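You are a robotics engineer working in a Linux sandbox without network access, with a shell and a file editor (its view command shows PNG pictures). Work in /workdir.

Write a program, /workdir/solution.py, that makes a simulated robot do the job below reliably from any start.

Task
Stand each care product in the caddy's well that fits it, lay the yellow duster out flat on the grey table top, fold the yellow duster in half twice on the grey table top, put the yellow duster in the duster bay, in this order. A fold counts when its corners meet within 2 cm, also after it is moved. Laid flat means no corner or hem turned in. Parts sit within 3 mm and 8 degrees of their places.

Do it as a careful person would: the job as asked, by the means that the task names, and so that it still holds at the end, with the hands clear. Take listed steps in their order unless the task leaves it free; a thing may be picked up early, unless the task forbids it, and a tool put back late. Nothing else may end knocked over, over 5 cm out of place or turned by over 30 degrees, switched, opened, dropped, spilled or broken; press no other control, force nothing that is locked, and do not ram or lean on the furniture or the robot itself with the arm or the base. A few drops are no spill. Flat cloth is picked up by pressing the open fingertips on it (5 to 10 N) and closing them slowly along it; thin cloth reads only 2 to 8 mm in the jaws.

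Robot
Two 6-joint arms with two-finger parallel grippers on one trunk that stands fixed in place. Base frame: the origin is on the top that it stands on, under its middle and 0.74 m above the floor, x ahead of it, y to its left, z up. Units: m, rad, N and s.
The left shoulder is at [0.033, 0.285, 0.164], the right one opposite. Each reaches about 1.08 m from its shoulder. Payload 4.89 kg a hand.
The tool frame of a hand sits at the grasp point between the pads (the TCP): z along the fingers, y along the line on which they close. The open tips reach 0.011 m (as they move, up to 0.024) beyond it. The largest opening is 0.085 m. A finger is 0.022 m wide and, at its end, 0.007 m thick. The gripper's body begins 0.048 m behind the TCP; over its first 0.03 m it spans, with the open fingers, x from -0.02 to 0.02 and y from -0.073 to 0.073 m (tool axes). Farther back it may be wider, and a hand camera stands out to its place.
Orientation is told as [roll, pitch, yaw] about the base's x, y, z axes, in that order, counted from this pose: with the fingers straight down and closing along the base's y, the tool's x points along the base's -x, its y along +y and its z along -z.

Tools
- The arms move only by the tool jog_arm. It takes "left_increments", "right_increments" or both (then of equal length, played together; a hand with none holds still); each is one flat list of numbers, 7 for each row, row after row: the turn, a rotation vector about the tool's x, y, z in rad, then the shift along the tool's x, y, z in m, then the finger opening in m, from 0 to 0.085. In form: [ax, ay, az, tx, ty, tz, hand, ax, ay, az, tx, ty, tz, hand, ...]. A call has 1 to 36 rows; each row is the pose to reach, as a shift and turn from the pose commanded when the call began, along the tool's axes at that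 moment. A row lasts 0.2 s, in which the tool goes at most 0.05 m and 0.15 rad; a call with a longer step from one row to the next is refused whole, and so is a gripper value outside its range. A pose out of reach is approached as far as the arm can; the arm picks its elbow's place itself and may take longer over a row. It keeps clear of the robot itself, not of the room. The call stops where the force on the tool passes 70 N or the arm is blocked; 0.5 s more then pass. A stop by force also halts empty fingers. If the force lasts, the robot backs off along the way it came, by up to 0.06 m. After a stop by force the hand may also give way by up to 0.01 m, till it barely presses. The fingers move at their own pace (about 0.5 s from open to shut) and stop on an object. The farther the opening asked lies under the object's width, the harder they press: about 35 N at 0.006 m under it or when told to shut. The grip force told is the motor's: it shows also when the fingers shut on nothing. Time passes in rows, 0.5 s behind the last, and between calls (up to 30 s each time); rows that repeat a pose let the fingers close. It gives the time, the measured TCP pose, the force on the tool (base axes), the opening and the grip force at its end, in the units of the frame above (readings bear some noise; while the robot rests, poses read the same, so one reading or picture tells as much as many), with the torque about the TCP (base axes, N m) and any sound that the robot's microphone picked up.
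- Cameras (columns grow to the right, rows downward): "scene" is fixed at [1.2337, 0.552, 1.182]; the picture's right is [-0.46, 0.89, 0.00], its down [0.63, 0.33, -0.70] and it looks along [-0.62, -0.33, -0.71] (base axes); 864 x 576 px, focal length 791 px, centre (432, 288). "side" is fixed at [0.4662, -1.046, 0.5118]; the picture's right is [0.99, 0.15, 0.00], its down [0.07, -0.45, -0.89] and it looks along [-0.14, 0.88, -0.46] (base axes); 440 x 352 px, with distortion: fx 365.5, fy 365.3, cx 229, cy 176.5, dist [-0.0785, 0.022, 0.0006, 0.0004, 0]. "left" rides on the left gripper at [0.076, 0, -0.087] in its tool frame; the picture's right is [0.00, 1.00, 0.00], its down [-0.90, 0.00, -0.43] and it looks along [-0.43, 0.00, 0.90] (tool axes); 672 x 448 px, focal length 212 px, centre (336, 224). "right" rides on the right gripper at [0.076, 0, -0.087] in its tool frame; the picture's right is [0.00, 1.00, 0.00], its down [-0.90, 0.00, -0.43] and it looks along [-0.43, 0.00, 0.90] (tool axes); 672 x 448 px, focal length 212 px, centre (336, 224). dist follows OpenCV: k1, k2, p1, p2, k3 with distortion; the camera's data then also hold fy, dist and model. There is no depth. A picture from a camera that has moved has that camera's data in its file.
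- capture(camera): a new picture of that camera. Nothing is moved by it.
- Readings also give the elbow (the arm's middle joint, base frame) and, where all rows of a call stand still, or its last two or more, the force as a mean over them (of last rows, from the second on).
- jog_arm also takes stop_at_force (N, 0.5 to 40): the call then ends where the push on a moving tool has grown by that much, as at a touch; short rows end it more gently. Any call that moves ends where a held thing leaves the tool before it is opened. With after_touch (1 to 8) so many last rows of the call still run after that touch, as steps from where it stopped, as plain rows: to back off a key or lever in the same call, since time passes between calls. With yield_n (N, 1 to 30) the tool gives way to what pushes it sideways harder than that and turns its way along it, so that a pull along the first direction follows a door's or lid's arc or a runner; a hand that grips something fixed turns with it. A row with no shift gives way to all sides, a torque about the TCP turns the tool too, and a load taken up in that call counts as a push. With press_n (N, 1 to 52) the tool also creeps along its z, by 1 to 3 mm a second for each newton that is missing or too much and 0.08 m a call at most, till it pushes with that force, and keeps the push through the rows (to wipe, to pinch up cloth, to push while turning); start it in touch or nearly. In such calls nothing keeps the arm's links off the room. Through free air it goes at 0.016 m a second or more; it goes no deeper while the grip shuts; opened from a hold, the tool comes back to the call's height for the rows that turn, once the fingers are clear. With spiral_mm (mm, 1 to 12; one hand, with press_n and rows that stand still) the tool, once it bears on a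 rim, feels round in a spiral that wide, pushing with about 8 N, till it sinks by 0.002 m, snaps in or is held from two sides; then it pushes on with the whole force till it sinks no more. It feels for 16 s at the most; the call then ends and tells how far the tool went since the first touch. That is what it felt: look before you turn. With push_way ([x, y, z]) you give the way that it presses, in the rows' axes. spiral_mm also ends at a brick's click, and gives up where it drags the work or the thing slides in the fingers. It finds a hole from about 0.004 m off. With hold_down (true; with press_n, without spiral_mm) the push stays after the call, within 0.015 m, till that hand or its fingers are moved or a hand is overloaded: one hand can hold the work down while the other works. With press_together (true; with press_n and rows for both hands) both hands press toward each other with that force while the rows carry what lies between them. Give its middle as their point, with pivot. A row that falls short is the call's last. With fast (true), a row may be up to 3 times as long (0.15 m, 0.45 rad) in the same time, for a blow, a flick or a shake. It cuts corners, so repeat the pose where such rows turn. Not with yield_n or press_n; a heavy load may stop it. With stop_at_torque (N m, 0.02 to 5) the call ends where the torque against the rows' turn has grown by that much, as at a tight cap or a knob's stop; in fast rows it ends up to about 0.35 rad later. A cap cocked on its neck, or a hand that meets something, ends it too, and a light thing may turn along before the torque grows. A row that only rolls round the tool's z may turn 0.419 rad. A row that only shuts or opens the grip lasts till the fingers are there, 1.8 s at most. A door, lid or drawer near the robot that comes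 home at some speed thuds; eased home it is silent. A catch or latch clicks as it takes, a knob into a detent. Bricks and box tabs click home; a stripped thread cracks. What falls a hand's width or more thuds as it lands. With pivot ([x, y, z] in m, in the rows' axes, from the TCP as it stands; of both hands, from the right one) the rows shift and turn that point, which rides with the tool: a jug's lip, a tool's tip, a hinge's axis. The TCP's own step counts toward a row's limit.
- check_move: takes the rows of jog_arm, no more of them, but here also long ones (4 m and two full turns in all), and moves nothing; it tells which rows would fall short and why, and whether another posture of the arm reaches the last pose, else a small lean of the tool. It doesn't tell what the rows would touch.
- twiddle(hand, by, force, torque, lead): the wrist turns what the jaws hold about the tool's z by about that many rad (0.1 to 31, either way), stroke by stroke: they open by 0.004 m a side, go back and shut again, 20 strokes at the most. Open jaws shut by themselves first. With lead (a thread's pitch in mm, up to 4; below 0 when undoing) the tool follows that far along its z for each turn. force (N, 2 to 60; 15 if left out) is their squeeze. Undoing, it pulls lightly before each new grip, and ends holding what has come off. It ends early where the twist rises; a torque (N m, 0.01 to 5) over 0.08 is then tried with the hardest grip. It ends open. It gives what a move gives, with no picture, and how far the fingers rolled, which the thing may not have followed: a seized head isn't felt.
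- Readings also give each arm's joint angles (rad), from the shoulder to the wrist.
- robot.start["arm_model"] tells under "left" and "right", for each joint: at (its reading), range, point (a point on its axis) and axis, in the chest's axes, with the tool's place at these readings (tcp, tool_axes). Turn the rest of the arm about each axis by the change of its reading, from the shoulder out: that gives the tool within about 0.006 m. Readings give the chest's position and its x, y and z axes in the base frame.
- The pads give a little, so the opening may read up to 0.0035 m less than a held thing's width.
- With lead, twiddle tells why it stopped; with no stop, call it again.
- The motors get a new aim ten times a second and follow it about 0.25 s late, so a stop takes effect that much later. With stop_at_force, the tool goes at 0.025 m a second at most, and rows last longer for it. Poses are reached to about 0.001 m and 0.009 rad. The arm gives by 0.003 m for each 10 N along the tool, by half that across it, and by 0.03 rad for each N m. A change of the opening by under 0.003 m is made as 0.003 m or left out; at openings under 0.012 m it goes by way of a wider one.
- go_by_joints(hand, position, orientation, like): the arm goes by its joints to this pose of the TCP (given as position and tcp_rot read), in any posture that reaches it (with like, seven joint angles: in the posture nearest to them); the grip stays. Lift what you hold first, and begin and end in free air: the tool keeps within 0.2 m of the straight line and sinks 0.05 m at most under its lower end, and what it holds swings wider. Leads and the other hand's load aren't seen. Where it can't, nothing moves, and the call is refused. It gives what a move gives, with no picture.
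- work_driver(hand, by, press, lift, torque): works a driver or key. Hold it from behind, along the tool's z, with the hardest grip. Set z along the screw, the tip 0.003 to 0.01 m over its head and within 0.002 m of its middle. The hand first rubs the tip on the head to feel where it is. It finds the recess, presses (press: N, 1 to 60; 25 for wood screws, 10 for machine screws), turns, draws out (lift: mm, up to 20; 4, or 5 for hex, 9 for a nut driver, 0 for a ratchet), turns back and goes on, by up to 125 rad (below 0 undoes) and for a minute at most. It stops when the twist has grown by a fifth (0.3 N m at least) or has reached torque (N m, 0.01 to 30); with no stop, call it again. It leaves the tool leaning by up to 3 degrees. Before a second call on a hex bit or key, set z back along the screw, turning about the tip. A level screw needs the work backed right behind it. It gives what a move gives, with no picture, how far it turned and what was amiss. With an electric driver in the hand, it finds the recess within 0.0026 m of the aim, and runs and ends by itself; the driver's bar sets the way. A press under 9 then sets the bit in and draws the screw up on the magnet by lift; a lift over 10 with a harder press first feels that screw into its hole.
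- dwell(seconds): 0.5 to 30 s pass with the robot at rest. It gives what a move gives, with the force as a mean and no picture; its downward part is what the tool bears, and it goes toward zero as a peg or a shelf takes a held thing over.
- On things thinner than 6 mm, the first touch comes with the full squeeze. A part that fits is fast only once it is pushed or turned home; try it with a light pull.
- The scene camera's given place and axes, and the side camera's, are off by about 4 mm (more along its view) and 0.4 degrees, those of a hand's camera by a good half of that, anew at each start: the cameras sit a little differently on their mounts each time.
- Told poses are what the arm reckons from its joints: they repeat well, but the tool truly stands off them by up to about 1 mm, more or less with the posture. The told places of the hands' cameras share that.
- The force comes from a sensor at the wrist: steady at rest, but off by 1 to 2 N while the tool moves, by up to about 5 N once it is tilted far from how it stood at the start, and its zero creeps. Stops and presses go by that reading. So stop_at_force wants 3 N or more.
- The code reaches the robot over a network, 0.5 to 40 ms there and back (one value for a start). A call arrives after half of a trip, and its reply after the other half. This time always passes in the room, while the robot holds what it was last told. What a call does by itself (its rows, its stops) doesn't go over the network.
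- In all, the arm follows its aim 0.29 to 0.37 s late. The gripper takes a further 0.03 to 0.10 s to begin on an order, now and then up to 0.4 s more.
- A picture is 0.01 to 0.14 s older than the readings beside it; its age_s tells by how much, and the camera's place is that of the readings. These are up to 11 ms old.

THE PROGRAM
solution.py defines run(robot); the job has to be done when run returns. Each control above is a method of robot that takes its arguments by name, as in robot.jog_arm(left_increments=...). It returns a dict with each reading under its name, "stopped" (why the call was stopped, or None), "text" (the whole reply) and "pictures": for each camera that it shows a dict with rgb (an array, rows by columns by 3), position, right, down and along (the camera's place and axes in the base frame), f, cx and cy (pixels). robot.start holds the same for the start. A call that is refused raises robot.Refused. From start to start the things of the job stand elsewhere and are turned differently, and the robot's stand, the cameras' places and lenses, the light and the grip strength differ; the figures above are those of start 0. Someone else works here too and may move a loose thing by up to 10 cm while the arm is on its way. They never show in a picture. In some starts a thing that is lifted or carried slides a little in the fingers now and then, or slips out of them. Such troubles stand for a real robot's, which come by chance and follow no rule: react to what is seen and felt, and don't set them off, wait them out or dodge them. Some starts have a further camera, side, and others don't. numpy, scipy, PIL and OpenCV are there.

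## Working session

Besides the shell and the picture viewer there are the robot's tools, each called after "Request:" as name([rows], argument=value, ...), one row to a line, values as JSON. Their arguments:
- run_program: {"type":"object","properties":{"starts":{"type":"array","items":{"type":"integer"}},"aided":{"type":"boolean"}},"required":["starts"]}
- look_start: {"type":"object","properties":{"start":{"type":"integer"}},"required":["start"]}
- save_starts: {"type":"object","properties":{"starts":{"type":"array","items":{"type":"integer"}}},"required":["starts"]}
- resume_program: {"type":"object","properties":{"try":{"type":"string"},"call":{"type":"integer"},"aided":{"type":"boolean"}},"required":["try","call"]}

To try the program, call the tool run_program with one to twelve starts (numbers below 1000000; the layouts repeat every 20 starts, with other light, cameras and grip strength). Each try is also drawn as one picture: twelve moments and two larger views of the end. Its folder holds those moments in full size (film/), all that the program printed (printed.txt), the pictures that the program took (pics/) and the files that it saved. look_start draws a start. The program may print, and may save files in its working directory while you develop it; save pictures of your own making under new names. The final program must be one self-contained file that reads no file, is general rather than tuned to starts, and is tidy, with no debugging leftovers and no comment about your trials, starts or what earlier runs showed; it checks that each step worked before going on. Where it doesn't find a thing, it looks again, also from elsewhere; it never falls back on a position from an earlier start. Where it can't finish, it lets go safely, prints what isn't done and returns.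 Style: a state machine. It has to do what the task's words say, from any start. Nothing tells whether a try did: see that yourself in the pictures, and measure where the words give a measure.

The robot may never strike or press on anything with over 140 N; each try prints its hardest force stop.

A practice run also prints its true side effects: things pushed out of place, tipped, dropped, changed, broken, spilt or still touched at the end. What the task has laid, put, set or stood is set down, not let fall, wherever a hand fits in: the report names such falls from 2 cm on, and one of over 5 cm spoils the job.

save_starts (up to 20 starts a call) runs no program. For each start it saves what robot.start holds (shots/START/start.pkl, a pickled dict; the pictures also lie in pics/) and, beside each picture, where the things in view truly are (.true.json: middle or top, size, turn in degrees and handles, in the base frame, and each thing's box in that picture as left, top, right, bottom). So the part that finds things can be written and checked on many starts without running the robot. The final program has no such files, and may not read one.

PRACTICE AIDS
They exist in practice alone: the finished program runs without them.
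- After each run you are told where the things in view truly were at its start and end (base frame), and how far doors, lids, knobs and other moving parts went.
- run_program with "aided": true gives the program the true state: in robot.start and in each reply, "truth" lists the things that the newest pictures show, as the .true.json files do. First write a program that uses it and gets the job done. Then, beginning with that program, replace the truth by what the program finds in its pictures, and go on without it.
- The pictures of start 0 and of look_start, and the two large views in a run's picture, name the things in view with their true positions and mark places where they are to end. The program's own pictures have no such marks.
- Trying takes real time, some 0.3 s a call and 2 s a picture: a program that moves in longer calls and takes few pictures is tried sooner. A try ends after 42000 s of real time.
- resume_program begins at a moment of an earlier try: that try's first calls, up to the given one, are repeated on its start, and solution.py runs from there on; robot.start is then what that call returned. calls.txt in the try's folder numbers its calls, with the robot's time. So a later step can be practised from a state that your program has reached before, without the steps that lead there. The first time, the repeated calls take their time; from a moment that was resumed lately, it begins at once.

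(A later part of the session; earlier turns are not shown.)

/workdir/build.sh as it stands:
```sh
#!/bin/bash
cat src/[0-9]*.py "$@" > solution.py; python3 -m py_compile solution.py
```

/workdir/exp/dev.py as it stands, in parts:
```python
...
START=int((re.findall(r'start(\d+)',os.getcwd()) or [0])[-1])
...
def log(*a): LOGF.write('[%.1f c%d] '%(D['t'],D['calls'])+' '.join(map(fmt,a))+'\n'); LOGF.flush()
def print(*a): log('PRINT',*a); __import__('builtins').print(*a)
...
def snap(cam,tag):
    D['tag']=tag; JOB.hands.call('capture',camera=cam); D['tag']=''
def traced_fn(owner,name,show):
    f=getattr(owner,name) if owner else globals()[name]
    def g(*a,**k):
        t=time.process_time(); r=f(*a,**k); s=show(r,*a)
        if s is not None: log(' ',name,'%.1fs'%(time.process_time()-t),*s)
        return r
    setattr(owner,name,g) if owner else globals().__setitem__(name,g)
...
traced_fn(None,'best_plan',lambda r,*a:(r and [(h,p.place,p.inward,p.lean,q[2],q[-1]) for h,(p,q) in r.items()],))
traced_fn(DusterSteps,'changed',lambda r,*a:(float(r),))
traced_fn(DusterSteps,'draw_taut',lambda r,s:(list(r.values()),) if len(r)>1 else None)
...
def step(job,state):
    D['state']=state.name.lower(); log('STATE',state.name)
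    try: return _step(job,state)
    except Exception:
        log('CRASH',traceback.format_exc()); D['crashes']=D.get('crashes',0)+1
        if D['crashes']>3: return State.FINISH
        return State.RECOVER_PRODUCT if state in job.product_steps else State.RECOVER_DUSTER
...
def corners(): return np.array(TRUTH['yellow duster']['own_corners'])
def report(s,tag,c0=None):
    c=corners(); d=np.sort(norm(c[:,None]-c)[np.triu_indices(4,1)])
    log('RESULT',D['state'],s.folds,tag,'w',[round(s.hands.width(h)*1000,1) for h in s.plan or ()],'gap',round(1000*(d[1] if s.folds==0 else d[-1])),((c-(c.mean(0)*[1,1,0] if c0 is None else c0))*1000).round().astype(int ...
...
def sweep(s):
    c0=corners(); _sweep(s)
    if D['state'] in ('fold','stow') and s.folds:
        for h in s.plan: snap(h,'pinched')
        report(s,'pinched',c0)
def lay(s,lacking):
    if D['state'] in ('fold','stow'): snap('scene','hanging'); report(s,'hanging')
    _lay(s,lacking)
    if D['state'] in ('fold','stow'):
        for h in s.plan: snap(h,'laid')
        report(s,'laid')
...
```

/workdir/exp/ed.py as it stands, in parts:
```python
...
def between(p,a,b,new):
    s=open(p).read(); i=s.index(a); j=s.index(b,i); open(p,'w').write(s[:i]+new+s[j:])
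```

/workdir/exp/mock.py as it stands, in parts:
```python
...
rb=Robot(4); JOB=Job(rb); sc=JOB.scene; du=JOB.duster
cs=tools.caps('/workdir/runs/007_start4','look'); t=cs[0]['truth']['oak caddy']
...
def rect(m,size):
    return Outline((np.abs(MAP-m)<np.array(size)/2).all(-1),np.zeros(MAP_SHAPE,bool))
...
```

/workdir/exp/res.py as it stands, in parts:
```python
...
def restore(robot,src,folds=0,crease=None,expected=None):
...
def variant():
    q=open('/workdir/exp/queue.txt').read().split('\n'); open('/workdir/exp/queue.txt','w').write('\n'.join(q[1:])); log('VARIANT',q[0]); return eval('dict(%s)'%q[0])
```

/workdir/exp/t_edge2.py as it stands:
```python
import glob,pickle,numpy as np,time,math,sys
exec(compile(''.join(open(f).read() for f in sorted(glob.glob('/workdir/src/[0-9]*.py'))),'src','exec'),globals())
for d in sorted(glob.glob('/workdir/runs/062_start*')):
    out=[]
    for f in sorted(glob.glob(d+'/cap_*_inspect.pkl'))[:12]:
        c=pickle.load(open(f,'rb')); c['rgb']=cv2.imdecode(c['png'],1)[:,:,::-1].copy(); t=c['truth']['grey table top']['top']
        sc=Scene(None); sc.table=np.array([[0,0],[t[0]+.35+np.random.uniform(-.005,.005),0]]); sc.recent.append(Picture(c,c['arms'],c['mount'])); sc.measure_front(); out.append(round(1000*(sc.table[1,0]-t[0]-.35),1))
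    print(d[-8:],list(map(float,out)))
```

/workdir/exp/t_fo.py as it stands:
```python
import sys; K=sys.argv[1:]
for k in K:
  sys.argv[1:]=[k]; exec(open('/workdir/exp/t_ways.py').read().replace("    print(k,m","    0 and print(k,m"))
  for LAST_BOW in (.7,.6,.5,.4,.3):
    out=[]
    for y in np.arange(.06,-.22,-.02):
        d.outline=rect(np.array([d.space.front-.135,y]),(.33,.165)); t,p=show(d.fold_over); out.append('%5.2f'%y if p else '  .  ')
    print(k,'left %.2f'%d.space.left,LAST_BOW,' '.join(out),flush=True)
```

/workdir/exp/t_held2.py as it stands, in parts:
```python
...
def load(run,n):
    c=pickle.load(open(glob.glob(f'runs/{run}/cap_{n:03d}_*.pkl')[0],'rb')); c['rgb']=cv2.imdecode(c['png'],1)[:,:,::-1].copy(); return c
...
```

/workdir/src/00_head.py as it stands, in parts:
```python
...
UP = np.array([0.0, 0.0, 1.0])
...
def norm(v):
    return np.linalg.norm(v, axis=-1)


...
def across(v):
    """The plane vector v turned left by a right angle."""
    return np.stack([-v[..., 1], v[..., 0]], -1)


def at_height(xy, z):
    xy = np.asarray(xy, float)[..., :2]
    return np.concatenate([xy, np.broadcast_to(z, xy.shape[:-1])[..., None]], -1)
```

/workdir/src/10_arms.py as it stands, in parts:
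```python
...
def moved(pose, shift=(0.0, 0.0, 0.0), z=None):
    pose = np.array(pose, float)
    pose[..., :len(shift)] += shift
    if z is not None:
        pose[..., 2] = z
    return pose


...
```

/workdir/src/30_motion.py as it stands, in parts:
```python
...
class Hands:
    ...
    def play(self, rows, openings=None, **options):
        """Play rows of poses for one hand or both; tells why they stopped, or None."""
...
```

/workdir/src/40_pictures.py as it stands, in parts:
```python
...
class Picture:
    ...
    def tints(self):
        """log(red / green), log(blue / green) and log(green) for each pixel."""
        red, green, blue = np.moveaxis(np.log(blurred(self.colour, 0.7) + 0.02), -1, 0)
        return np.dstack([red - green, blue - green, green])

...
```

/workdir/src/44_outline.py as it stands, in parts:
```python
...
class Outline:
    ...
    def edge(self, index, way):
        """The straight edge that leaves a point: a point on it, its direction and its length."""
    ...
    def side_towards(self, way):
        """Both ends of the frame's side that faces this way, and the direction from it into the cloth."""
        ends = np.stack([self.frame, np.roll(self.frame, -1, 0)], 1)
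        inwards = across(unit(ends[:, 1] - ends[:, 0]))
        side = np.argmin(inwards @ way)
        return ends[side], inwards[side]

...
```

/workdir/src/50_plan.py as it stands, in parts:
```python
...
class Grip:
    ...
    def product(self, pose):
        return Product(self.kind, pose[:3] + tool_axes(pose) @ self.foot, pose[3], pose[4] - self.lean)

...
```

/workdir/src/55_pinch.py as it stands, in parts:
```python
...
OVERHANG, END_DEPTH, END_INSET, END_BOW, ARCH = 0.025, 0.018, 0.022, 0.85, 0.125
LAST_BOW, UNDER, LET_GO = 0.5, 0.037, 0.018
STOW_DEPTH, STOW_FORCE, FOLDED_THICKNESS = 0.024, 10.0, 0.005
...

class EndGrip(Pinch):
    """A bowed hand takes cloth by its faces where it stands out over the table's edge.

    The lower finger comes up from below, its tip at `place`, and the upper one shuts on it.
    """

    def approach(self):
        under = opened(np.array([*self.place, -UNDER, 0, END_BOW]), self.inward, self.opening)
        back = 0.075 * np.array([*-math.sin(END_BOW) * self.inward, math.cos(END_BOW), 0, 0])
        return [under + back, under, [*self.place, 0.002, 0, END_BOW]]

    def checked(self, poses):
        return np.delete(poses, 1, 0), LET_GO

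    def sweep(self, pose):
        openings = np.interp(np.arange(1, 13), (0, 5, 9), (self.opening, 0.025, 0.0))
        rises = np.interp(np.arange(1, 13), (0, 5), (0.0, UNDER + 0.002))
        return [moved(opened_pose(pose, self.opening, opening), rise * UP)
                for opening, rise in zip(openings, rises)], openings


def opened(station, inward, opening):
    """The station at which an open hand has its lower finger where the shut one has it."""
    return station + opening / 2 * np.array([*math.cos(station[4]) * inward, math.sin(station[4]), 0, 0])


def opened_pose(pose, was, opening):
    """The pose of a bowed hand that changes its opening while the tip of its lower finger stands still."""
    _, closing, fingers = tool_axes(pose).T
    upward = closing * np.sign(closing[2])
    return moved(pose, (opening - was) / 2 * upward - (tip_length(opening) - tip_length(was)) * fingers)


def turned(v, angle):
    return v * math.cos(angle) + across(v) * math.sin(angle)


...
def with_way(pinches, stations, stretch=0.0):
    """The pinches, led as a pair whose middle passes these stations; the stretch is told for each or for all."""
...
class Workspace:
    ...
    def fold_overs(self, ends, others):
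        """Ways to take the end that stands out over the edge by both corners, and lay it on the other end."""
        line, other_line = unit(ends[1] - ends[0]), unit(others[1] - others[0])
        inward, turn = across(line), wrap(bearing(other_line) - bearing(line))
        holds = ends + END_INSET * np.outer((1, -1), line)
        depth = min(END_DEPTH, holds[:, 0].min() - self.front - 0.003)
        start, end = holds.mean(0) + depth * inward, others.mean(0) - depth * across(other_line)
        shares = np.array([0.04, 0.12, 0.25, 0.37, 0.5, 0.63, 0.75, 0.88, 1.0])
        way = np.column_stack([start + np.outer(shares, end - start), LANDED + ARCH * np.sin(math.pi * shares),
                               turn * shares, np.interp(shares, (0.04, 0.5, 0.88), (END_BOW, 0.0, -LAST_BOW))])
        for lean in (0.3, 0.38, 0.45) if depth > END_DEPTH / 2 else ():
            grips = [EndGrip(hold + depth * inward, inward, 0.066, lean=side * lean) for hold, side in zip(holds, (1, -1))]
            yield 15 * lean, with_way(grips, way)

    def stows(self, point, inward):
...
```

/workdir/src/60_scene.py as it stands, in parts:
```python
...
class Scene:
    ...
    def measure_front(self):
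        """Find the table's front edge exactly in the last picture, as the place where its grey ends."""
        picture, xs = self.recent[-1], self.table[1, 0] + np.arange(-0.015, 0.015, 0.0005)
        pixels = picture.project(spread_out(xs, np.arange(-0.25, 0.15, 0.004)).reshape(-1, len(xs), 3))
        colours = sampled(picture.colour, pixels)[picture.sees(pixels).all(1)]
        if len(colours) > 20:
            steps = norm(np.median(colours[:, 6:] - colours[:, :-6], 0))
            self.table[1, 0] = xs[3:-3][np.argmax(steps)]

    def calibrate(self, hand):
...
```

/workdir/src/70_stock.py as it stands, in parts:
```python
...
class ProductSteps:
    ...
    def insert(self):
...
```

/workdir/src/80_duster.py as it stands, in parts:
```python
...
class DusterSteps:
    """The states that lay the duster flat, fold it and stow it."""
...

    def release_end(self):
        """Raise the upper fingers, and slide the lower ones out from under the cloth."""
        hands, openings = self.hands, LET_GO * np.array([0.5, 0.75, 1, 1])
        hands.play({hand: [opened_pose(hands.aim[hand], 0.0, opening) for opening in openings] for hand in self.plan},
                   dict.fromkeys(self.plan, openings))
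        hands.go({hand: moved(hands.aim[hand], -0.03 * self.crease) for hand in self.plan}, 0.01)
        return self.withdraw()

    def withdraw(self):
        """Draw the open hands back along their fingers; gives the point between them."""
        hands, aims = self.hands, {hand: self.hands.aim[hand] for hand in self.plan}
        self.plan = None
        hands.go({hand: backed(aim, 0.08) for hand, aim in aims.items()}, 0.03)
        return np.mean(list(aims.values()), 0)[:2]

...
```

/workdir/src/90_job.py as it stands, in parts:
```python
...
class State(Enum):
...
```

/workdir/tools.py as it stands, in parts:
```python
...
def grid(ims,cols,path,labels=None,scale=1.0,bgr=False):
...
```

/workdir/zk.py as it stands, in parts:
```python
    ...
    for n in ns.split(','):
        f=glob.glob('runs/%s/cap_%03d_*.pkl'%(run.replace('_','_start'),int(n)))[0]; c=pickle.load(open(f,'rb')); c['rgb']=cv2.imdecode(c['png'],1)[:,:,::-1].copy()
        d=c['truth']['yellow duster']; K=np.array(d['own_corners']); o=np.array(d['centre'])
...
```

View /workdir/v/g.png

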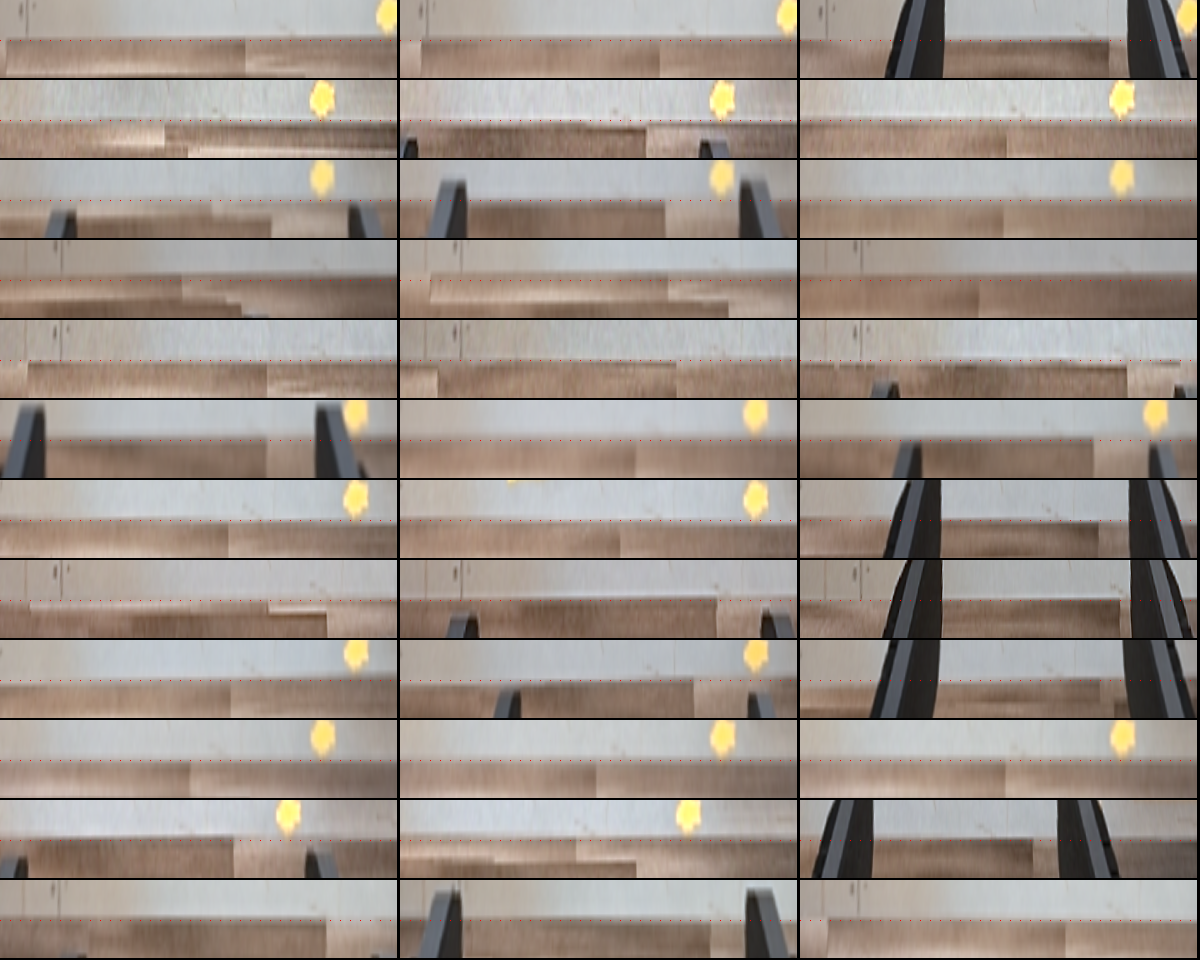

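```bash
cd /workdir; python3 - <<'EOF'
import sys; sys.path.insert(0,'/workdir/exp'); from ed import *
sub('src/60_scene.py',[("""            steps = norm(np.median(colours[:, 6:] - colours[:, :-6], 0))
            self.table[1, 0] = xs[3:-3][np.argmax(steps)]
""","""            tints = np.median(colours[..., ::2] / colours[..., 1:2], 0)
            off = norm(tints - tints[:10].mean(0))
            self.table[1, 0] = xs[np.argmax(off > 0.5 * np.median(off[-16:]))]
""")])
sub('src/55_pinch.py',[("LAST_BOW, UNDER, LET_GO = 0.5,","LAST_BOW, UNDER, LET_GO = 0.45,"),
("holds[:, 0].min() - self.front - 0.003)","holds[:, 0].min() - self.front - 0.006)"),
("""        for lean in (0.3, 0.38, 0.45) if depth > END_DEPTH / 2 else ():
            grips = [EndGrip(hold + depth * inward, inward, 0.055, lean=side * lean) for hold, side in zip(holds, (1, -1))]
            yield 15 * lean, with_way(grips, way)
""".replace("0.055","0.066"),"""        for apart, both in itertools.product((0.3, 0.36), (0.0, -0.12, 0.12, -0.24, 0.24)):
            grips = [EndGrip(hold + depth * inward, inward, 0.066, lean=side * apart + both)
                     for hold, side in zip(holds, (1, -1))]
            if depth > END_DEPTH / 2:
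                yield 15 * apart + 5 * abs(both), with_way(grips, way)
""")])
between('src/80_duster.py',"    def release_end(self):","    def withdraw(self):",'''    def release_end(self):
        """Move the lower fingers out from under the cloth; the upper ones follow and tip it over."""
        hands, openings = self.hands, LET_GO * np.array([0.5, 0.75, 1, 1, 1, 1, 1])
        shifts = np.outer([0.25, 0.375, 0.5, 0.9, 1.3, 1.7, 2.1], -LET_GO * self.crease)
        hands.play({hand: [moved(opened_pose(hands.aim[hand], 0.0, opening), shift)
                           for opening, shift in zip(openings, 2 * np.minimum(1, 1) * shifts / 2 + np.outer(openings / 2, -self.crease))] for hand in self.plan},
                   dict.fromkeys(self.plan, openings))
        return self.withdraw()

''')
EOF
python3 exp/t_edge2.py; python3 exp/t_fo.py 0 6 11 | grep -E " 0.[45] "; grep -n "" runs/017_start4/calls.txt | sed -n 232,242p | cut -c1-150; grep -h -E "lies_flat.*True" runs/062*/log.txt | sort -t'[' -k2 -n | head -0; for d in runs/062*; do echo $d $(grep -h -E "lies_flat.*True" $d/log.txt | head -1) $(grep -h "FOLDED? 1" $d/log.txt | head -1 | cut -c1-40); done
```

```text
2_start0 [-0.6, -0.8, -0.5, -0.6, 0.9, 0.2, 0.6, 0.4, -2.1, -0.0, -0.0, -0.8]
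2_start1 [1.6, 2.1, 2.0, 1.5, 1.9, 2.3, 1.7, 1.3, 1.8, 0.7, 2.1, 2.0]
_start11 [0.1, -0.0, -0.4, 1.9, 2.1, 2.1, 1.0, 1.1, 0.9, 2.2, 1.9, 0.1]
_start12 [-1.6, -1.1, -2.6, -2.5, -1.8, -2.3, -0.7, -2.1, -2.7, -2.4, -2.7, -1.3]
_start14 [0.5, 0.4, 4.1, 1.1, 0.9, 1.2, 0.8, 2.2, 1.6, 1.6, 1.4, 2.2]
_start15 [-1.4, -0.8, -1.5, 0.3, -0.1, -0.2, 0.3, 0.2, 0.6, -1.1, -0.4, -0.6]
_start17 [0.6, 2.8, 0.4, 1.1, 1.9, 1.7, 0.7, 0.9, 1.3, 2.5, 1.5, 2.5]
_start18 [-0.1, 0.3, -0.7, 4.4, 1.6, -0.3, 0.7, 0.0, 3.2, 1.8, -0.4, 0.9]
_start19 [0.4, -1.6, -0.1, 0.8, 0.8, 1.4, 1.8, 1.4, 0.4, -2.1, -2.5, -1.8]
2_start5 [1.6, 1.3, 1.3, 0.6, 3.0, 1.3, 1.6, 0.2, 2.1, 1.5, 1.3, 1.1]
2_start6 [-1.4, 0.7, 0.6, -0.1, 0.0, -1.1, 0.0, -0.1, -0.1, 0.2, 0.1, -0.5]
2_start9 [1.1, 0.9, 0.3, 0.2, 3.8, 1.0, 1.8, 0.6, -0.4, 2.2, -0.1, -0.1]
0 left 0.27 0.5  0.06  0.04  0.02 -0.00 -0.02 -0.04   .     .     .     .     .     .     .     .     .  
0 left 0.27 0.4  0.06  0.04  0.02 -0.00 -0.02 -0.04 -0.06 -0.08   .     .     .     .     .     .     .  
6 left 0.12 0.5   .     .     .   -0.00 -0.02 -0.04 -0.06   .     .     .     .     .     .     .     .  
6 left 0.12 0.4   .     .     .   -0.00 -0.02 -0.04 -0.06 -0.08   .     .     .     .     .     .     .  
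11 left 0.17 0.5   .    0.04  0.02 -0.00 -0.02   .     .     .     .     .     .     .     .     .     .  
11 left 0.17 0.4   .    0.04  0.02 -0.00 -0.02 -0.04 -0.06   .     .     .     .     .     .     .     .  
232:232 408.1 s jog_arm
233:233 410.6 s jog_arm
234:234 411.9 s jog_arm
235:235 415.2 s jog_arm
236:236 415.5 s capture
runs/062_start0 [325.2 c177] lies_flat 0.0s True [352.5 c190] FOLDED? 1 True gap 7 [[-0.7
runs/062_start1 [394.3 c210] lies_flat 0.0s True [420.7 c223] FOLDED? 1 True gap 11 [[0.2
runs/062_start11 [726.1 c384] lies_flat 0.0s True [753.6 c397] FOLDED? 1 True gap 10 [[-1.
runs/062_start12 [576.5 c289] lies_flat 0.0s True [602.5 c302] FOLDED? 1 True gap 9 [[-2.2
runs/062_start14 [382.1 c201] lies_flat 0.0s True [403.1 c214] FOLDED? 1 True gap 8 [[0.25
runs/062_start15 [353.8 c193] lies_flat 0.0s True [377.7 c206] FOLDED? 1 True gap 10 [[-0.
runs/062_start17 [320.9 c179] lies_flat 0.0s True [343.2 c192] FOLDED? 1 True gap 7 [[-1.2
runs/062_start18 [353.9 c194] lies_flat 0.0s True [377.9 c207] FOLDED? 1 True gap 21 [[-5.
runs/062_start19 [316.8 c173] lies_flat 0.0s True [338.4 c186] FOLDED? 1 True gap 7 [[-2.2
runs/062_start5 [428.3 c230] lies_flat 0.0s True [448.1 c243] FOLDED? 1 True gap 5 [[0.75
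runs/062_start6 [361.7 c187] lies_flat 0.0s True [384.4 c200] FOLDED? 1 True gap 3 [[-0.7
runs/062_start9 [473.7 c255] lies_flat 0.0s True [495.7 c268] FOLDED? 1 True gap 26 [[-5.
```

```bash
cd /workdir; python3 - <<'EOF'
import sys; sys.path.insert(0,'/workdir/exp'); from ed import *
between('src/80_duster.py',"    def release_end(self):","    def withdraw(self):",'''    def release_end(self):
        """Open, and move on so that the rear fingers tip the cloth's end over."""
        hands, shifts = self.hands, np.outer((0, 0, 0, 0.01, 0.02, 0.03), -self.crease)
        hands.play({hand: [moved(hands.aim[hand], shift) for shift in shifts] for hand in self.plan},
                   dict.fromkeys(self.plan, LET_GO))
        return self.withdraw()

''')
sub('src/55_pinch.py',[("LANDED + ARCH * np.sin(math.pi * shares)","END_LANDED + ARCH * np.sin(math.pi * shares)"),("LAST_BOW, UNDER, LET_GO = 0.45,","END_LANDED, LAST_BOW, UNDER, LET_GO = 0.009, 0.45,")])
sub('exp/dev.py',[("""    if D['state'] in ('fold','stow') and s.folds:""","""    if D['state'] in ('fold_over','stow'):"""),
("""    if D['state'] in ('fold','stow'): snap('scene','hanging'); report(s,'hanging')""","""    if D['state'] in ('fold',): snap('scene','hanging'); report(s,'hanging')"""),
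("""    if D['state'] in ('fold','stow'):
        for h in s.plan: snap(h,'laid')""","""    if D['state'] in ('fold','fold_over','stow'):
        for h in s.plan: snap(h,'laid')"""),
("traced_fn(DusterSteps,'changed'","traced_fn(Scene,'measure_front',lambda r,s:(float(s.table[1,0]),))\ntraced_fn(DusterSteps,'changed'")])
EOF
cat > exp/x20.py <<'EOF'
def stack(s,tag):
    k=corners(); c=k.mean(0)[:2]; o=s.outline; u=-o.side_towards(s.crease)[1]; n=across(u)*np.sign((c-o.middle)@across(u))
    order=np.argsort(k[:,2]); a=k[order,:2]@u; b=k[order,:2]@n
    log('RESULT STACK',tag,'order',order,'along',((a-a[:2].mean())*1000).round(),'side',((b-b[:2].mean())*1000).round(),'z',(k[order,2]*1000).round(),'gap',round(1000*norm(k[:,None]-k).max()),'sides',(o.sides*1000).round(),'dent',round(o.dent*1000),'top',TRUTH['yellow duster'].get('top_z'))
_rel=DusterSteps.withdraw
def withdraw(s):
    if D['state']=='fold_over':
        for h in s.plan: snap(h,'released')
        report(s,'released')
    return _rel(s)
DusterSteps.withdraw=withdraw
def run(robot):
    global V
    V=variant(); globals().update({k:v for k,v in V.items() if k.isupper()})
    restore(robot,'062_start%d'%START,0,None,np.array([.375,0.])); s=JOB.duster; s.moves=[State.SMOOTH]
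    st=JOB.step(State.INSPECT); st=JOB.step(st); st=JOB.step(st); side('half')
    if st is not State.FOLD_OVER: return
    st=JOB.step(st); st=JOB.step(st); side('quarter')
    if s.folds==0 and s.crease is None: return
    stack(s,'table')
    if V.get('stow'):
        s.folds=2; st=JOB.step(State.STOW); st=JOB.step(st); stack(s,'bay'); log('RESULT',st)
EOF
printf "stow=1\n" > exp/queue.txt; ./build.sh exp/dev.py exp/res.py exp/x20.py; sed -n 170,175p runs/062_start19/calls.txt
cat > exp/mock2.py <<'EOF'
exec(open('/workdir/exp/mock.py').read().split("for c in cs:")[0])
rb.pic=cs[-1]; TRUTH.update(cs[-1]['truth']); DusterSteps.changed=lambda *a:0
du.outline=rect((.38,0),(.32,.32)); print(JOB.step(State.FOLD),du.crease,du.expected); sc.measure_front(); sc.table[1,0]=.6
du.outline=rect((.465,0),(.33,.165)); print(JOB.step(State.FOLD_OVER),du.crease,du.expected)
du.outline=rect((.38,0),(.16,.16)); print(JOB.step(State.STOW),du.crease,du.expected); stack(du,'x') if 'stack' in globals() else 0
EOF
PYTHONPATH=$PYTHONPATH:/workdir python3 exp/mock2.py; grep -A22 "STATE FOLD_OVER" /tmp/mock_start4/log.txt | cut -c1-220
```

```text
170 312.3 s jog_arm
171 313.6 s jog_arm
172 316.8 s jog_arm
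173 317.1 s capture
174 320.9 s jog_arm
175 321.1 s capture
State.INSPECT [-0.  1.] [0.465      0.01877127]
State.INSPECT [ 1. -0.] [ 3.79365281e-01 -5.55111512e-17]
State.INSPECT [0. 1.] [0.442     0.4776447]
[14.1 c8] STATE FOLD_OVER
[14.1 c8]   best_plan 0.0s [[right, [0.612, -0.059], [-1.0, 0.0], 0.3, [0.6295, -0.0662, 0.0248, 1.3425, -0.1963, 0.8726], [0.3094, -0.0662, 0.036, 1.7045, -0.2693, -0.4681]], [left, [0.612, 0.059], [-1.0, 0.0], -0.3, [0
[17.6 c9]   jog 15   l [0.6641, 0.0662, 0.0622, -1.3425, -0.1963, -0.8726] w 0.066 F [0.0, 0.0, 0.0] r [0.6641, -0.0662, 0.0622, 1.3425, -0.1963, 0.8726] w 0.066 F [0.0, 0.0, 0.0]
[17.6 c10]   cap 2 right start
[18.9 c11]   jog 4   l [0.6077, 0.0662, 0.0127, -1.3425, -0.1963, -0.8726] w 0.066 F [0.0, 0.0, 0.0] r [0.6077, -0.0662, 0.0127, 1.3425, -0.1963, 0.8726] w 0.066 F [0.0, 0.0, 0.0]
[21.8 c12]   jog 12   l [0.6347, 0.0683, 0.0314, -1.3425, -0.1963, -0.8726] w 0.002 F [0.0, 0.0, 0.0] r [0.6347, -0.0683, 0.0314, 1.3425, -0.1963, 0.8726] w 0.002 F [0.0, 0.0, 0.0]
[23.3 c13]   jog 5   l [0.5493, 0.0662, 0.1264, -1.4338, -0.2677, -0.4804] w 0.002 F [0.0, 0.0, 0.0] r [0.5493, -0.0662, 0.1264, 1.4338, -0.2677, 0.4804] w 0.002 F [0.0, 0.0, 0.0]
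[23.3 c13]   draw_taut 0.0s [[0.0, 0.0, 0.0], [0.0, 0.0, 0.0]]
[26.6 c14]   jog 14   l [0.3094, 0.0662, 0.0381, -1.7045, -0.2693, 0.4681] w 0.002 F [0.0, 0.0, 0.0] r [0.3094, -0.0662, 0.0381, 1.7045, -0.2693, -0.4681] w 0.002 F [0.0, 0.0, 0.0]
[28.3 c15]   jog 6   l [0.2794, 0.0662, 0.0381, -1.7045, -0.2693, 0.4681] w 0.018 F [0.0, 0.0, 0.0] r [0.2794, -0.0662, 0.0381, 1.7045, -0.2693, -0.4681] w 0.018 F [0.0, 0.0, 0.0]
[29.4 c16]   jog 3   l [0.2461, 0.0898, 0.1069, -1.7045, -0.2693, 0.4681] w 0.018 F [0.0, 0.0, 0.0] r [0.2461, -0.0898, 0.1069, 1.7045, -0.2693, -0.4681] w 0.018 F [0.0, 0.0, 0.0]
[29.4 c16] PRINT State.INSPECT [1.0, -0.0] [0.3794, -0.0]
[29.4 c16] STATE STOW
[29.4 c16]   best_plan 0.1s [[left, [0.435, 0.0], [-1.0, 0.0], 0.0, [0.435, 0.0, 0.0244, -1.5708, 0.0, 0.0], [0.442, 0.5076, 0.0382, 0.0, 0.0, -0.15]]]
[32.7 c17]   jog 14   l [0.451, -0.0, 0.0965, -1.5708, 0.0, 0.0] w 0.032 F [0.0, 0.0, 0.0] r [0.5, -0.5, 0.4021, -0.0, -0.0, -0.0] w 0.085 F [0.0, 0.0, 0.0]
[32.7 c18]   cap 3 left start
[33.6 c19]   jog 2   l [0.4545, -0.0, 0.0319, -1.5708, 0.0, -0.1569] w 0.032 F [0.0, 0.0, 0.0]
[36.3 c20]   jog 11 {'press_n': 10.0, 'push_way': [0.0, 0.15625, 0.9877175393299442]}  l [0.4423, -0.0, 0.0305, -1.5708, 0.0, -0.3047] w 0.002 F [0.0, 0.0, 0.0]
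[38.4 c21]   jog 8   l [0.4885, 0.0093, 0.0869, -1.0295, 0.0, 0.0] w 0.002 F [0.0, 0.0, 0.0]
[45.1 c22]   jog 31   l [0.4424, 0.5076, 0.0411, 0.0, -0.0, -0.15] w 0.002 F [0.0, 0.0, 0.0]
[46.4 c23]   jog 4   l [0.4424, 0.5076, 0.0411, 0.0, -0.0, -0.15] w 0.02 F [0.0, 0.0, 0.0]
[47.5 c24]   jog 3   l [0.4424, 0.5196, 0.1202, 0.0, -0.0, -0.15] w 0.02 F [0.0, 0.0, 0.0]
[47.5 c24] PRINT State.INSPECT [0.0, 1.0] [0.442, 0.4776]
```

```bash
cd /workdir; python3 - <<'EOF'
import sys; sys.path.insert(0,'/workdir/exp'); from ed import *
between('src/55_pinch.py',"class EndGrip(Pinch):","def turned(v, angle):",'''class EndGrip(Pinch):
    """A bowed hand takes cloth by its faces where it stands out over the table's edge.

    The lower finger comes up from below, its tip at `place`, and the upper one shuts on it.
    """

    def upward(self, distance):
        """A shift from the lower finger towards the upper one."""
        return np.multiply.outer(distance, [*math.cos(END_BOW) * self.inward, math.sin(END_BOW)])

    def approach(self):
        under = at_height(self.place, -UNDER) + self.upward(self.opening / 2)
        above = under + 0.075 * at_height(-math.sin(END_BOW) * self.inward, math.cos(END_BOW))
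        return [[*point, 0, END_BOW] for point in (above, under, at_height(self.place, 0.0))]

    def checked(self, poses):
        return np.delete(poses, 1, 0), LET_GO

    def sweep(self, pose):
        openings = np.interp(np.arange(1, 13), (0, 5, 9), (self.opening, 0.025, 0.0))
        shifts = self.upward((openings - self.opening) / 2) + np.outer(np.minimum(np.arange(1, 13) / 5, 1), UNDER * UP)
        return [moved(pose, shift) for shift in shifts], openings


''')
sub('src/55_pinch.py',[("0.009, 0.45, 0.037, 0.018","0.009, 0.45, 0.036, 0.018")])
EOF
./build.sh exp/dev.py exp/res.py exp/x20.py; PYTHONPATH=$PYTHONPATH:/workdir python3 exp/mock2.py; grep -A6 "STATE FOLD_OVER" /tmp/mock_start4/log.txt | cut -c1-220
```

```text
State.INSPECT [-0.  1.] [0.465      0.01877127]
State.INSPECT [ 1. -0.] [ 3.79365281e-01 -5.55111512e-17]
State.INSPECT [0. 1.] [0.442     0.4776447]
[14.1 c8] STATE FOLD_OVER
[14.1 c8]   best_plan 0.0s [[right, [0.612, -0.059], [-1.0, 0.0], 0.3, [0.6295, -0.0662, 0.0228, 1.3425, -0.1963, 0.8726], [0.3094, -0.0662, 0.036, 1.7045, -0.2693, -0.4681]], [left, [0.612, 0.059], [-1.0, 0.0], -0.3, [0
[17.6 c9]   jog 15   l [0.6641, 0.0662, 0.0632, -1.3425, -0.1963, -0.8726] w 0.066 F [0.0, 0.0, 0.0] r [0.6641, -0.0662, 0.0632, 1.3425, -0.1963, 0.8726] w 0.066 F [0.0, 0.0, 0.0]
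[17.6 c10]   cap 2 right start
[18.9 c11]   jog 4   l [0.6077, 0.0662, 0.0137, -1.3425, -0.1963, -0.8726] w 0.066 F [0.0, 0.0, 0.0] r [0.6077, -0.0662, 0.0137, 1.3425, -0.1963, 0.8726] w 0.066 F [0.0, 0.0, 0.0]
[21.8 c12]   jog 12   l [0.6295, 0.0662, 0.0249, -1.3425, -0.1963, -0.8726] w 0.002 F [0.0, 0.0, 0.0] r [0.6295, -0.0662, 0.0249, 1.3425, -0.1963, 0.8726] w 0.002 F [0.0, 0.0, 0.0]
[23.3 c13]   jog 5   l [0.5493, 0.0662, 0.1264, -1.4338, -0.2677, -0.4804] w 0.002 F [0.0, 0.0, 0.0] r [0.5493, -0.0662, 0.1264, 1.4338, -0.2677, 0.4804] w 0.002 F [0.0, 0.0, 0.0]
```

Request:
resume_program(try="062_start19", call=172, aided=true)

```text
start 19: the program ran to its end; ended at 369 s after 33 calls; force stops 0; side effects: none; picture: runs/072_start19/film.png
truly, at the start (base frame, m): oak oil bottle middle [0.39, -0.302, 0.053], turned -90.0 degrees; touch-up paint pot middle [0.503, -0.133, 0.03], turned -31.0 degrees; wax brush middle [0.332, -0.246, 0.053], turned 77.0 degrees; scratch pen middle [0.276, -0.241, 0.038], turned 125.0 degrees; beeswax tin middle [0.123, -0.178, 0.022], turned 69.0 degrees; glue bottle middle [0.195, -0.288, 0.044], turned 85.0 degrees; wax filler stick middle [0.469, -0.42, 0.03], turned -134.0 degrees; yellow duster middle [0.408, -0.003, 0.016], its own corners [[0.422, -0.109, 0.001], [0.369, 0.0, 0.001], [0.432, 0.117, 0.001], [0.494, -0.067, 0.001]], 32% lying open; grey table top top [0.25, 0.0, 0.0], turned 90.0 degrees; duster bay top [0.442, 0.33, 0.006], turned 90.0 degrees; oak caddy middle [0.385, 0.33, 0.017], turned 90.0 degrees
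truly, at the end (base frame, m): oak oil bottle middle [0.251, 0.249, 0.059], turned -89.0 degrees; touch-up paint pot middle [0.255, 0.408, 0.036], turned -30.0 degrees; wax brush middle [0.242, 0.305, 0.059], turned 18.0 degrees; scratch pen middle [0.242, 0.349, 0.044], turned 6.0 degrees; beeswax tin middle [0.302, 0.33, 0.028], turned 55.0 degrees; glue bottle middle [0.311, 0.256, 0.05], turned 39.0 degrees; wax filler stick middle [0.313, 0.403, 0.036], turned -180.0 degrees; yellow duster middle [0.465, 0.318, 0.017], its own corners [[0.404, 0.225, 0.046], [0.399, 0.231, 0.034], [0.561, 0.237, 0.009], [0.57, 0.239, 0.013]], 37% lying open; grey table top top [0.25, 0.0, 0.0], turned 90.0 degrees; duster bay top [0.442, 0.33, 0.006], turned 90.0 degrees; oak caddy middle [0.385, 0.33, 0.017], turned 90.0 degrees
fold_over: the duster cannot be reached
The fold is not true, so the duster is opened again.
```

```bash
cd /workdir; cat > exp/out.sh <<'EOF'
for r in "$@"; do echo == $r; grep -h -E "VARIANT|RESULT|FOLDED|trouble|CRASH|PRINT|measure_front" runs/${r}_start*/log.txt | cut -c1-200; ls runs/${r}_start* | grep cap_ | tr '\n' ' ' | sed 's/cap_//g;s/.pkl//g'; echo; done; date
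EOF
bash exp/out.sh 072; grep -A12 "STATE FOLD_OVER" runs/072*/log.txt | cut -c1-230
```

```text
== 072
[0.0 c0] VARIANT stow=1
[317.9 c2]   measure_front 0.0s 0.6005
[336.2 c8] RESULT fold 0 hanging w [2.2, 2.2] gap 13 [[-164, -4, 25], [-156, -4, 35], [159, 10, 26], [161, -2, 26]]
[339.4 c11] RESULT fold 0 laid w [2.2, 2.2] gap 18 [[-161, -5, 13], [-157, 12, 11], [155, -2, -14], [163, -4, -3]]
[346.1 c15] FOLDED? 1 True gap 17 [[-160.5, -4.75, 12.5], [-156.5, 11.25, 10.5], [154.5, -2.75, -15.5], [162.5, -3.75, -7.5]]
[346.1 c17] PRINT fold_over: the duster cannot be reached
[346.1 c19] RESULT STACK table order [2, 3, 1, 0] along [1.0, -1.0, 19.0, 3.0] side [-4.0, 4.0, -315.0, -319.0] z [-15.0, -7.0, 11.0, 13.0] gap 324 sides [163.0, 320.0, 167.0, 311.0] dent 6 top 0.015
[356.4 c24] RESULT stow 2 pinched w [1.9] gap 324 [[0, 0, 0], [0, 0, 0], [-1, 0, -1], [0, 0, -1]]
[361.9 c27] RESULT stow 2 laid w [1.9] gap 173 [[-80, -8, 46], [-85, -2, 34], [78, 4, 9], [86, 7, 13]]
[368.8 c33] FOLDED? 2 False gap 172 [[-79.5, -8.0, 20.5], [-84.5, -2.0, 8.5], [77.5, 4.0, -16.5], [86.5, 6.0, -12.5]]
[368.8 c33] PRINT The fold is not true, so the duster is opened again.
[368.8 c33] RESULT STACK bay order [2, 3, 1, 0] along [-0.0, 0.0, 19.0, 13.0] side [-5.0, 5.0, -166.0, -162.0] z [9.0, 13.0, 34.0, 46.0] gap 172 sides [165.0, 213.0, 178.0, 264.0] dent 30 top 0.057
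[368.8 c33] RESULT State.HANG
001_inspect 002_fold 003_fold_hanging 004_fold_laid 005_fold_laid 006_inspect 007_inspect_half 008_inspect_half 009_recover_duster_quarter 010_recover_duster_quarter 011_stow 012_stow_pinched 013_stow_laid 014_inspect 015_inspect 
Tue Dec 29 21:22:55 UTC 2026
[346.1 c17] STATE FOLD_OVER
[346.1 c17]   best_plan 0.0s None
[346.1 c17] PRINT fold_over: the duster cannot be reached
[346.1 c17] STATE RECOVER_DUSTER
[346.1 c18]   cap 9 scene recover_duster_quarter
[346.1 c19]   cap 10 side recover_duster_quarter
[346.1 c19] RESULT STACK table order [2, 3, 1, 0] along [1.0, -1.0, 19.0, 3.0] side [-4.0, 4.0, -315.0, -319.0] z [-15.0, -7.0, 11.0, 13.0] gap 324 sides [163.0, 320.0, 167.0, 311.0] dent 6 top 0.015
[346.1 c19] STATE STOW
[346.1 c19]   best_plan 0.1s [[left, [0.4577, 0.0461], [0.0133, -0.9999], 0.0, [0.4577, 0.0461, 0.0244, 0.0133, 0.0, 0.0], [0.4413, 0.4063, 0.0382, 0.0012, 0.0, -0.15]]]
[351.1 c20]   jog 12   l [0.4565, 0.0635, 0.0927, 0.011, 0.0, 0.002] w 0.0326 F [-0.5, 0.5, 0.2] r [0.4997, -0.5006, 0.3976, -0.002, 0.002, 0.004] w 0.0847 F [-0.3, 1.1, 0.2]
[351.1 c21]   cap 11 left stow
[351.1 c21]   changed 0.0s 0.0075
[353.5 c22]   jog 2   l [0.457, 0.0659, 0.0285, 0.01, -0.004, -0.152] w 0.0326 F [0.3, -0.4, 0.0]
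```

```bash
cd /workdir; grep -B12 "STATE FOLD_OVER" runs/072*/log.txt | cut -c1-420; cat > raw.py <<'EOF'
"""raw.py cols scale run_start:caps : pictures as they are; optional crop x0,y0,x1,y1 after @"""
import pickle,glob,cv2,numpy as np,sys,tools
ims=[];lab=[]
for spec in sys.argv[3:]:
    spec,*crop=spec.split('@'); run,ns=spec.split(':')
    for n in ns.split(','):
        f=glob.glob('runs/%s/cap_%03d_*.pkl'%(run.replace('_','_start'),int(n)))[0]; c=pickle.load(open(f,'rb')); g=cv2.imdecode(c['png'],1)[:,:,::-1].copy()
        if crop: a,b,x,y=map(int,crop[0].split(',')); g=g[b:y,a:x]
        k=float(sys.argv[2])/g.shape[1]; g=cv2.resize(g,None,fx=k,fy=k,interpolation=cv2.INTER_CUBIC); ims.append((255*(g/255.)**.7).astype('u1')); lab.append(run+'#'+n+' '+c['tag'])
h=max(i.shape[0] for i in ims); ims=[np.pad(i,((0,h-i.shape[0]),(0,0),(0,0))) for i in ims]
tools.grid(ims,int(sys.argv[1]),'v/g.png',lab)
EOF
python3 raw.py 3 560 072_19:1,4,5,6@130,0,540,300 072_19:3,7@150,150,650,500
```

```text
[339.4 c10]   cap 4 left fold_laid
[339.4 c11]   cap 5 right fold_laid
[339.4 c11] RESULT fold 0 laid w [2.2, 2.2] gap 18 [[-161, -5, 13], [-157, 12, 11], [155, -2, -14], [163, -4, -3]]
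[341.5 c12]   jog 4   l [0.6109, 0.0695, 0.0268, -0.002, 0.0, -0.597] w 0.0204 F [-0.7, -0.3, 0.8] r [0.3193, 0.0689, 0.0284, -0.003, 0.0, -0.596] w 0.0204 F [-1.1, -0.7, 2.0]
[342.8 c13]   jog 3   l [0.6107, 0.1148, 0.0925, -0.0, -0.002, -0.597] w 0.0204 F [-1.2, 0.0, 0.6] r [0.32, 0.1136, 0.0934, -0.003, 0.0, -0.595] w 0.0204 F [-0.9, 0.1, 0.2]
[342.8 c13] STATE INSPECT
[346.1 c14]   jog 12   l [0.499, 0.5001, 0.3994, 0.004, -0.002, -0.002] w 0.0847 F [0.1, -0.2, -0.4] r [0.4829, 0.0178, 0.3076, -0.002, 0.002, 0.002] w 0.0847 F [-0.3, 0.6, 0.0]
[346.1 c15]   cap 6 right inspect
[346.1 c15]   find 0.4s area 0.514 cut 0.00 sides [163.0, 320.0, 167.0, 311.0] dent 6 corners [[[0.303, -0.096], 90], [[0.626, -0.091], 82], [[0.61, 0.073], 95], [[0.3, 0.07], 85]] TRUE 0.52 0.015 [[0.303, -0.092, 0.013], [0.307, -0.076, 0.011], [0.618, -0.09, -0.015], [0.626, -0.091, -0.007]] pairs [11.0, 17.0, 312.0, 316.0, 320.0, 324.0]
[346.1 c15] FOLDED? 1 True gap 17 [[-160.5, -4.75, 12.5], [-156.5, 11.25, 10.5], [154.5, -2.75, -15.5], [162.5, -3.75, -7.5]]
[346.1 c16]   cap 7 scene inspect_half
[346.1 c17]   cap 8 side inspect_half
[346.1 c17] STATE FOLD_OVER
```

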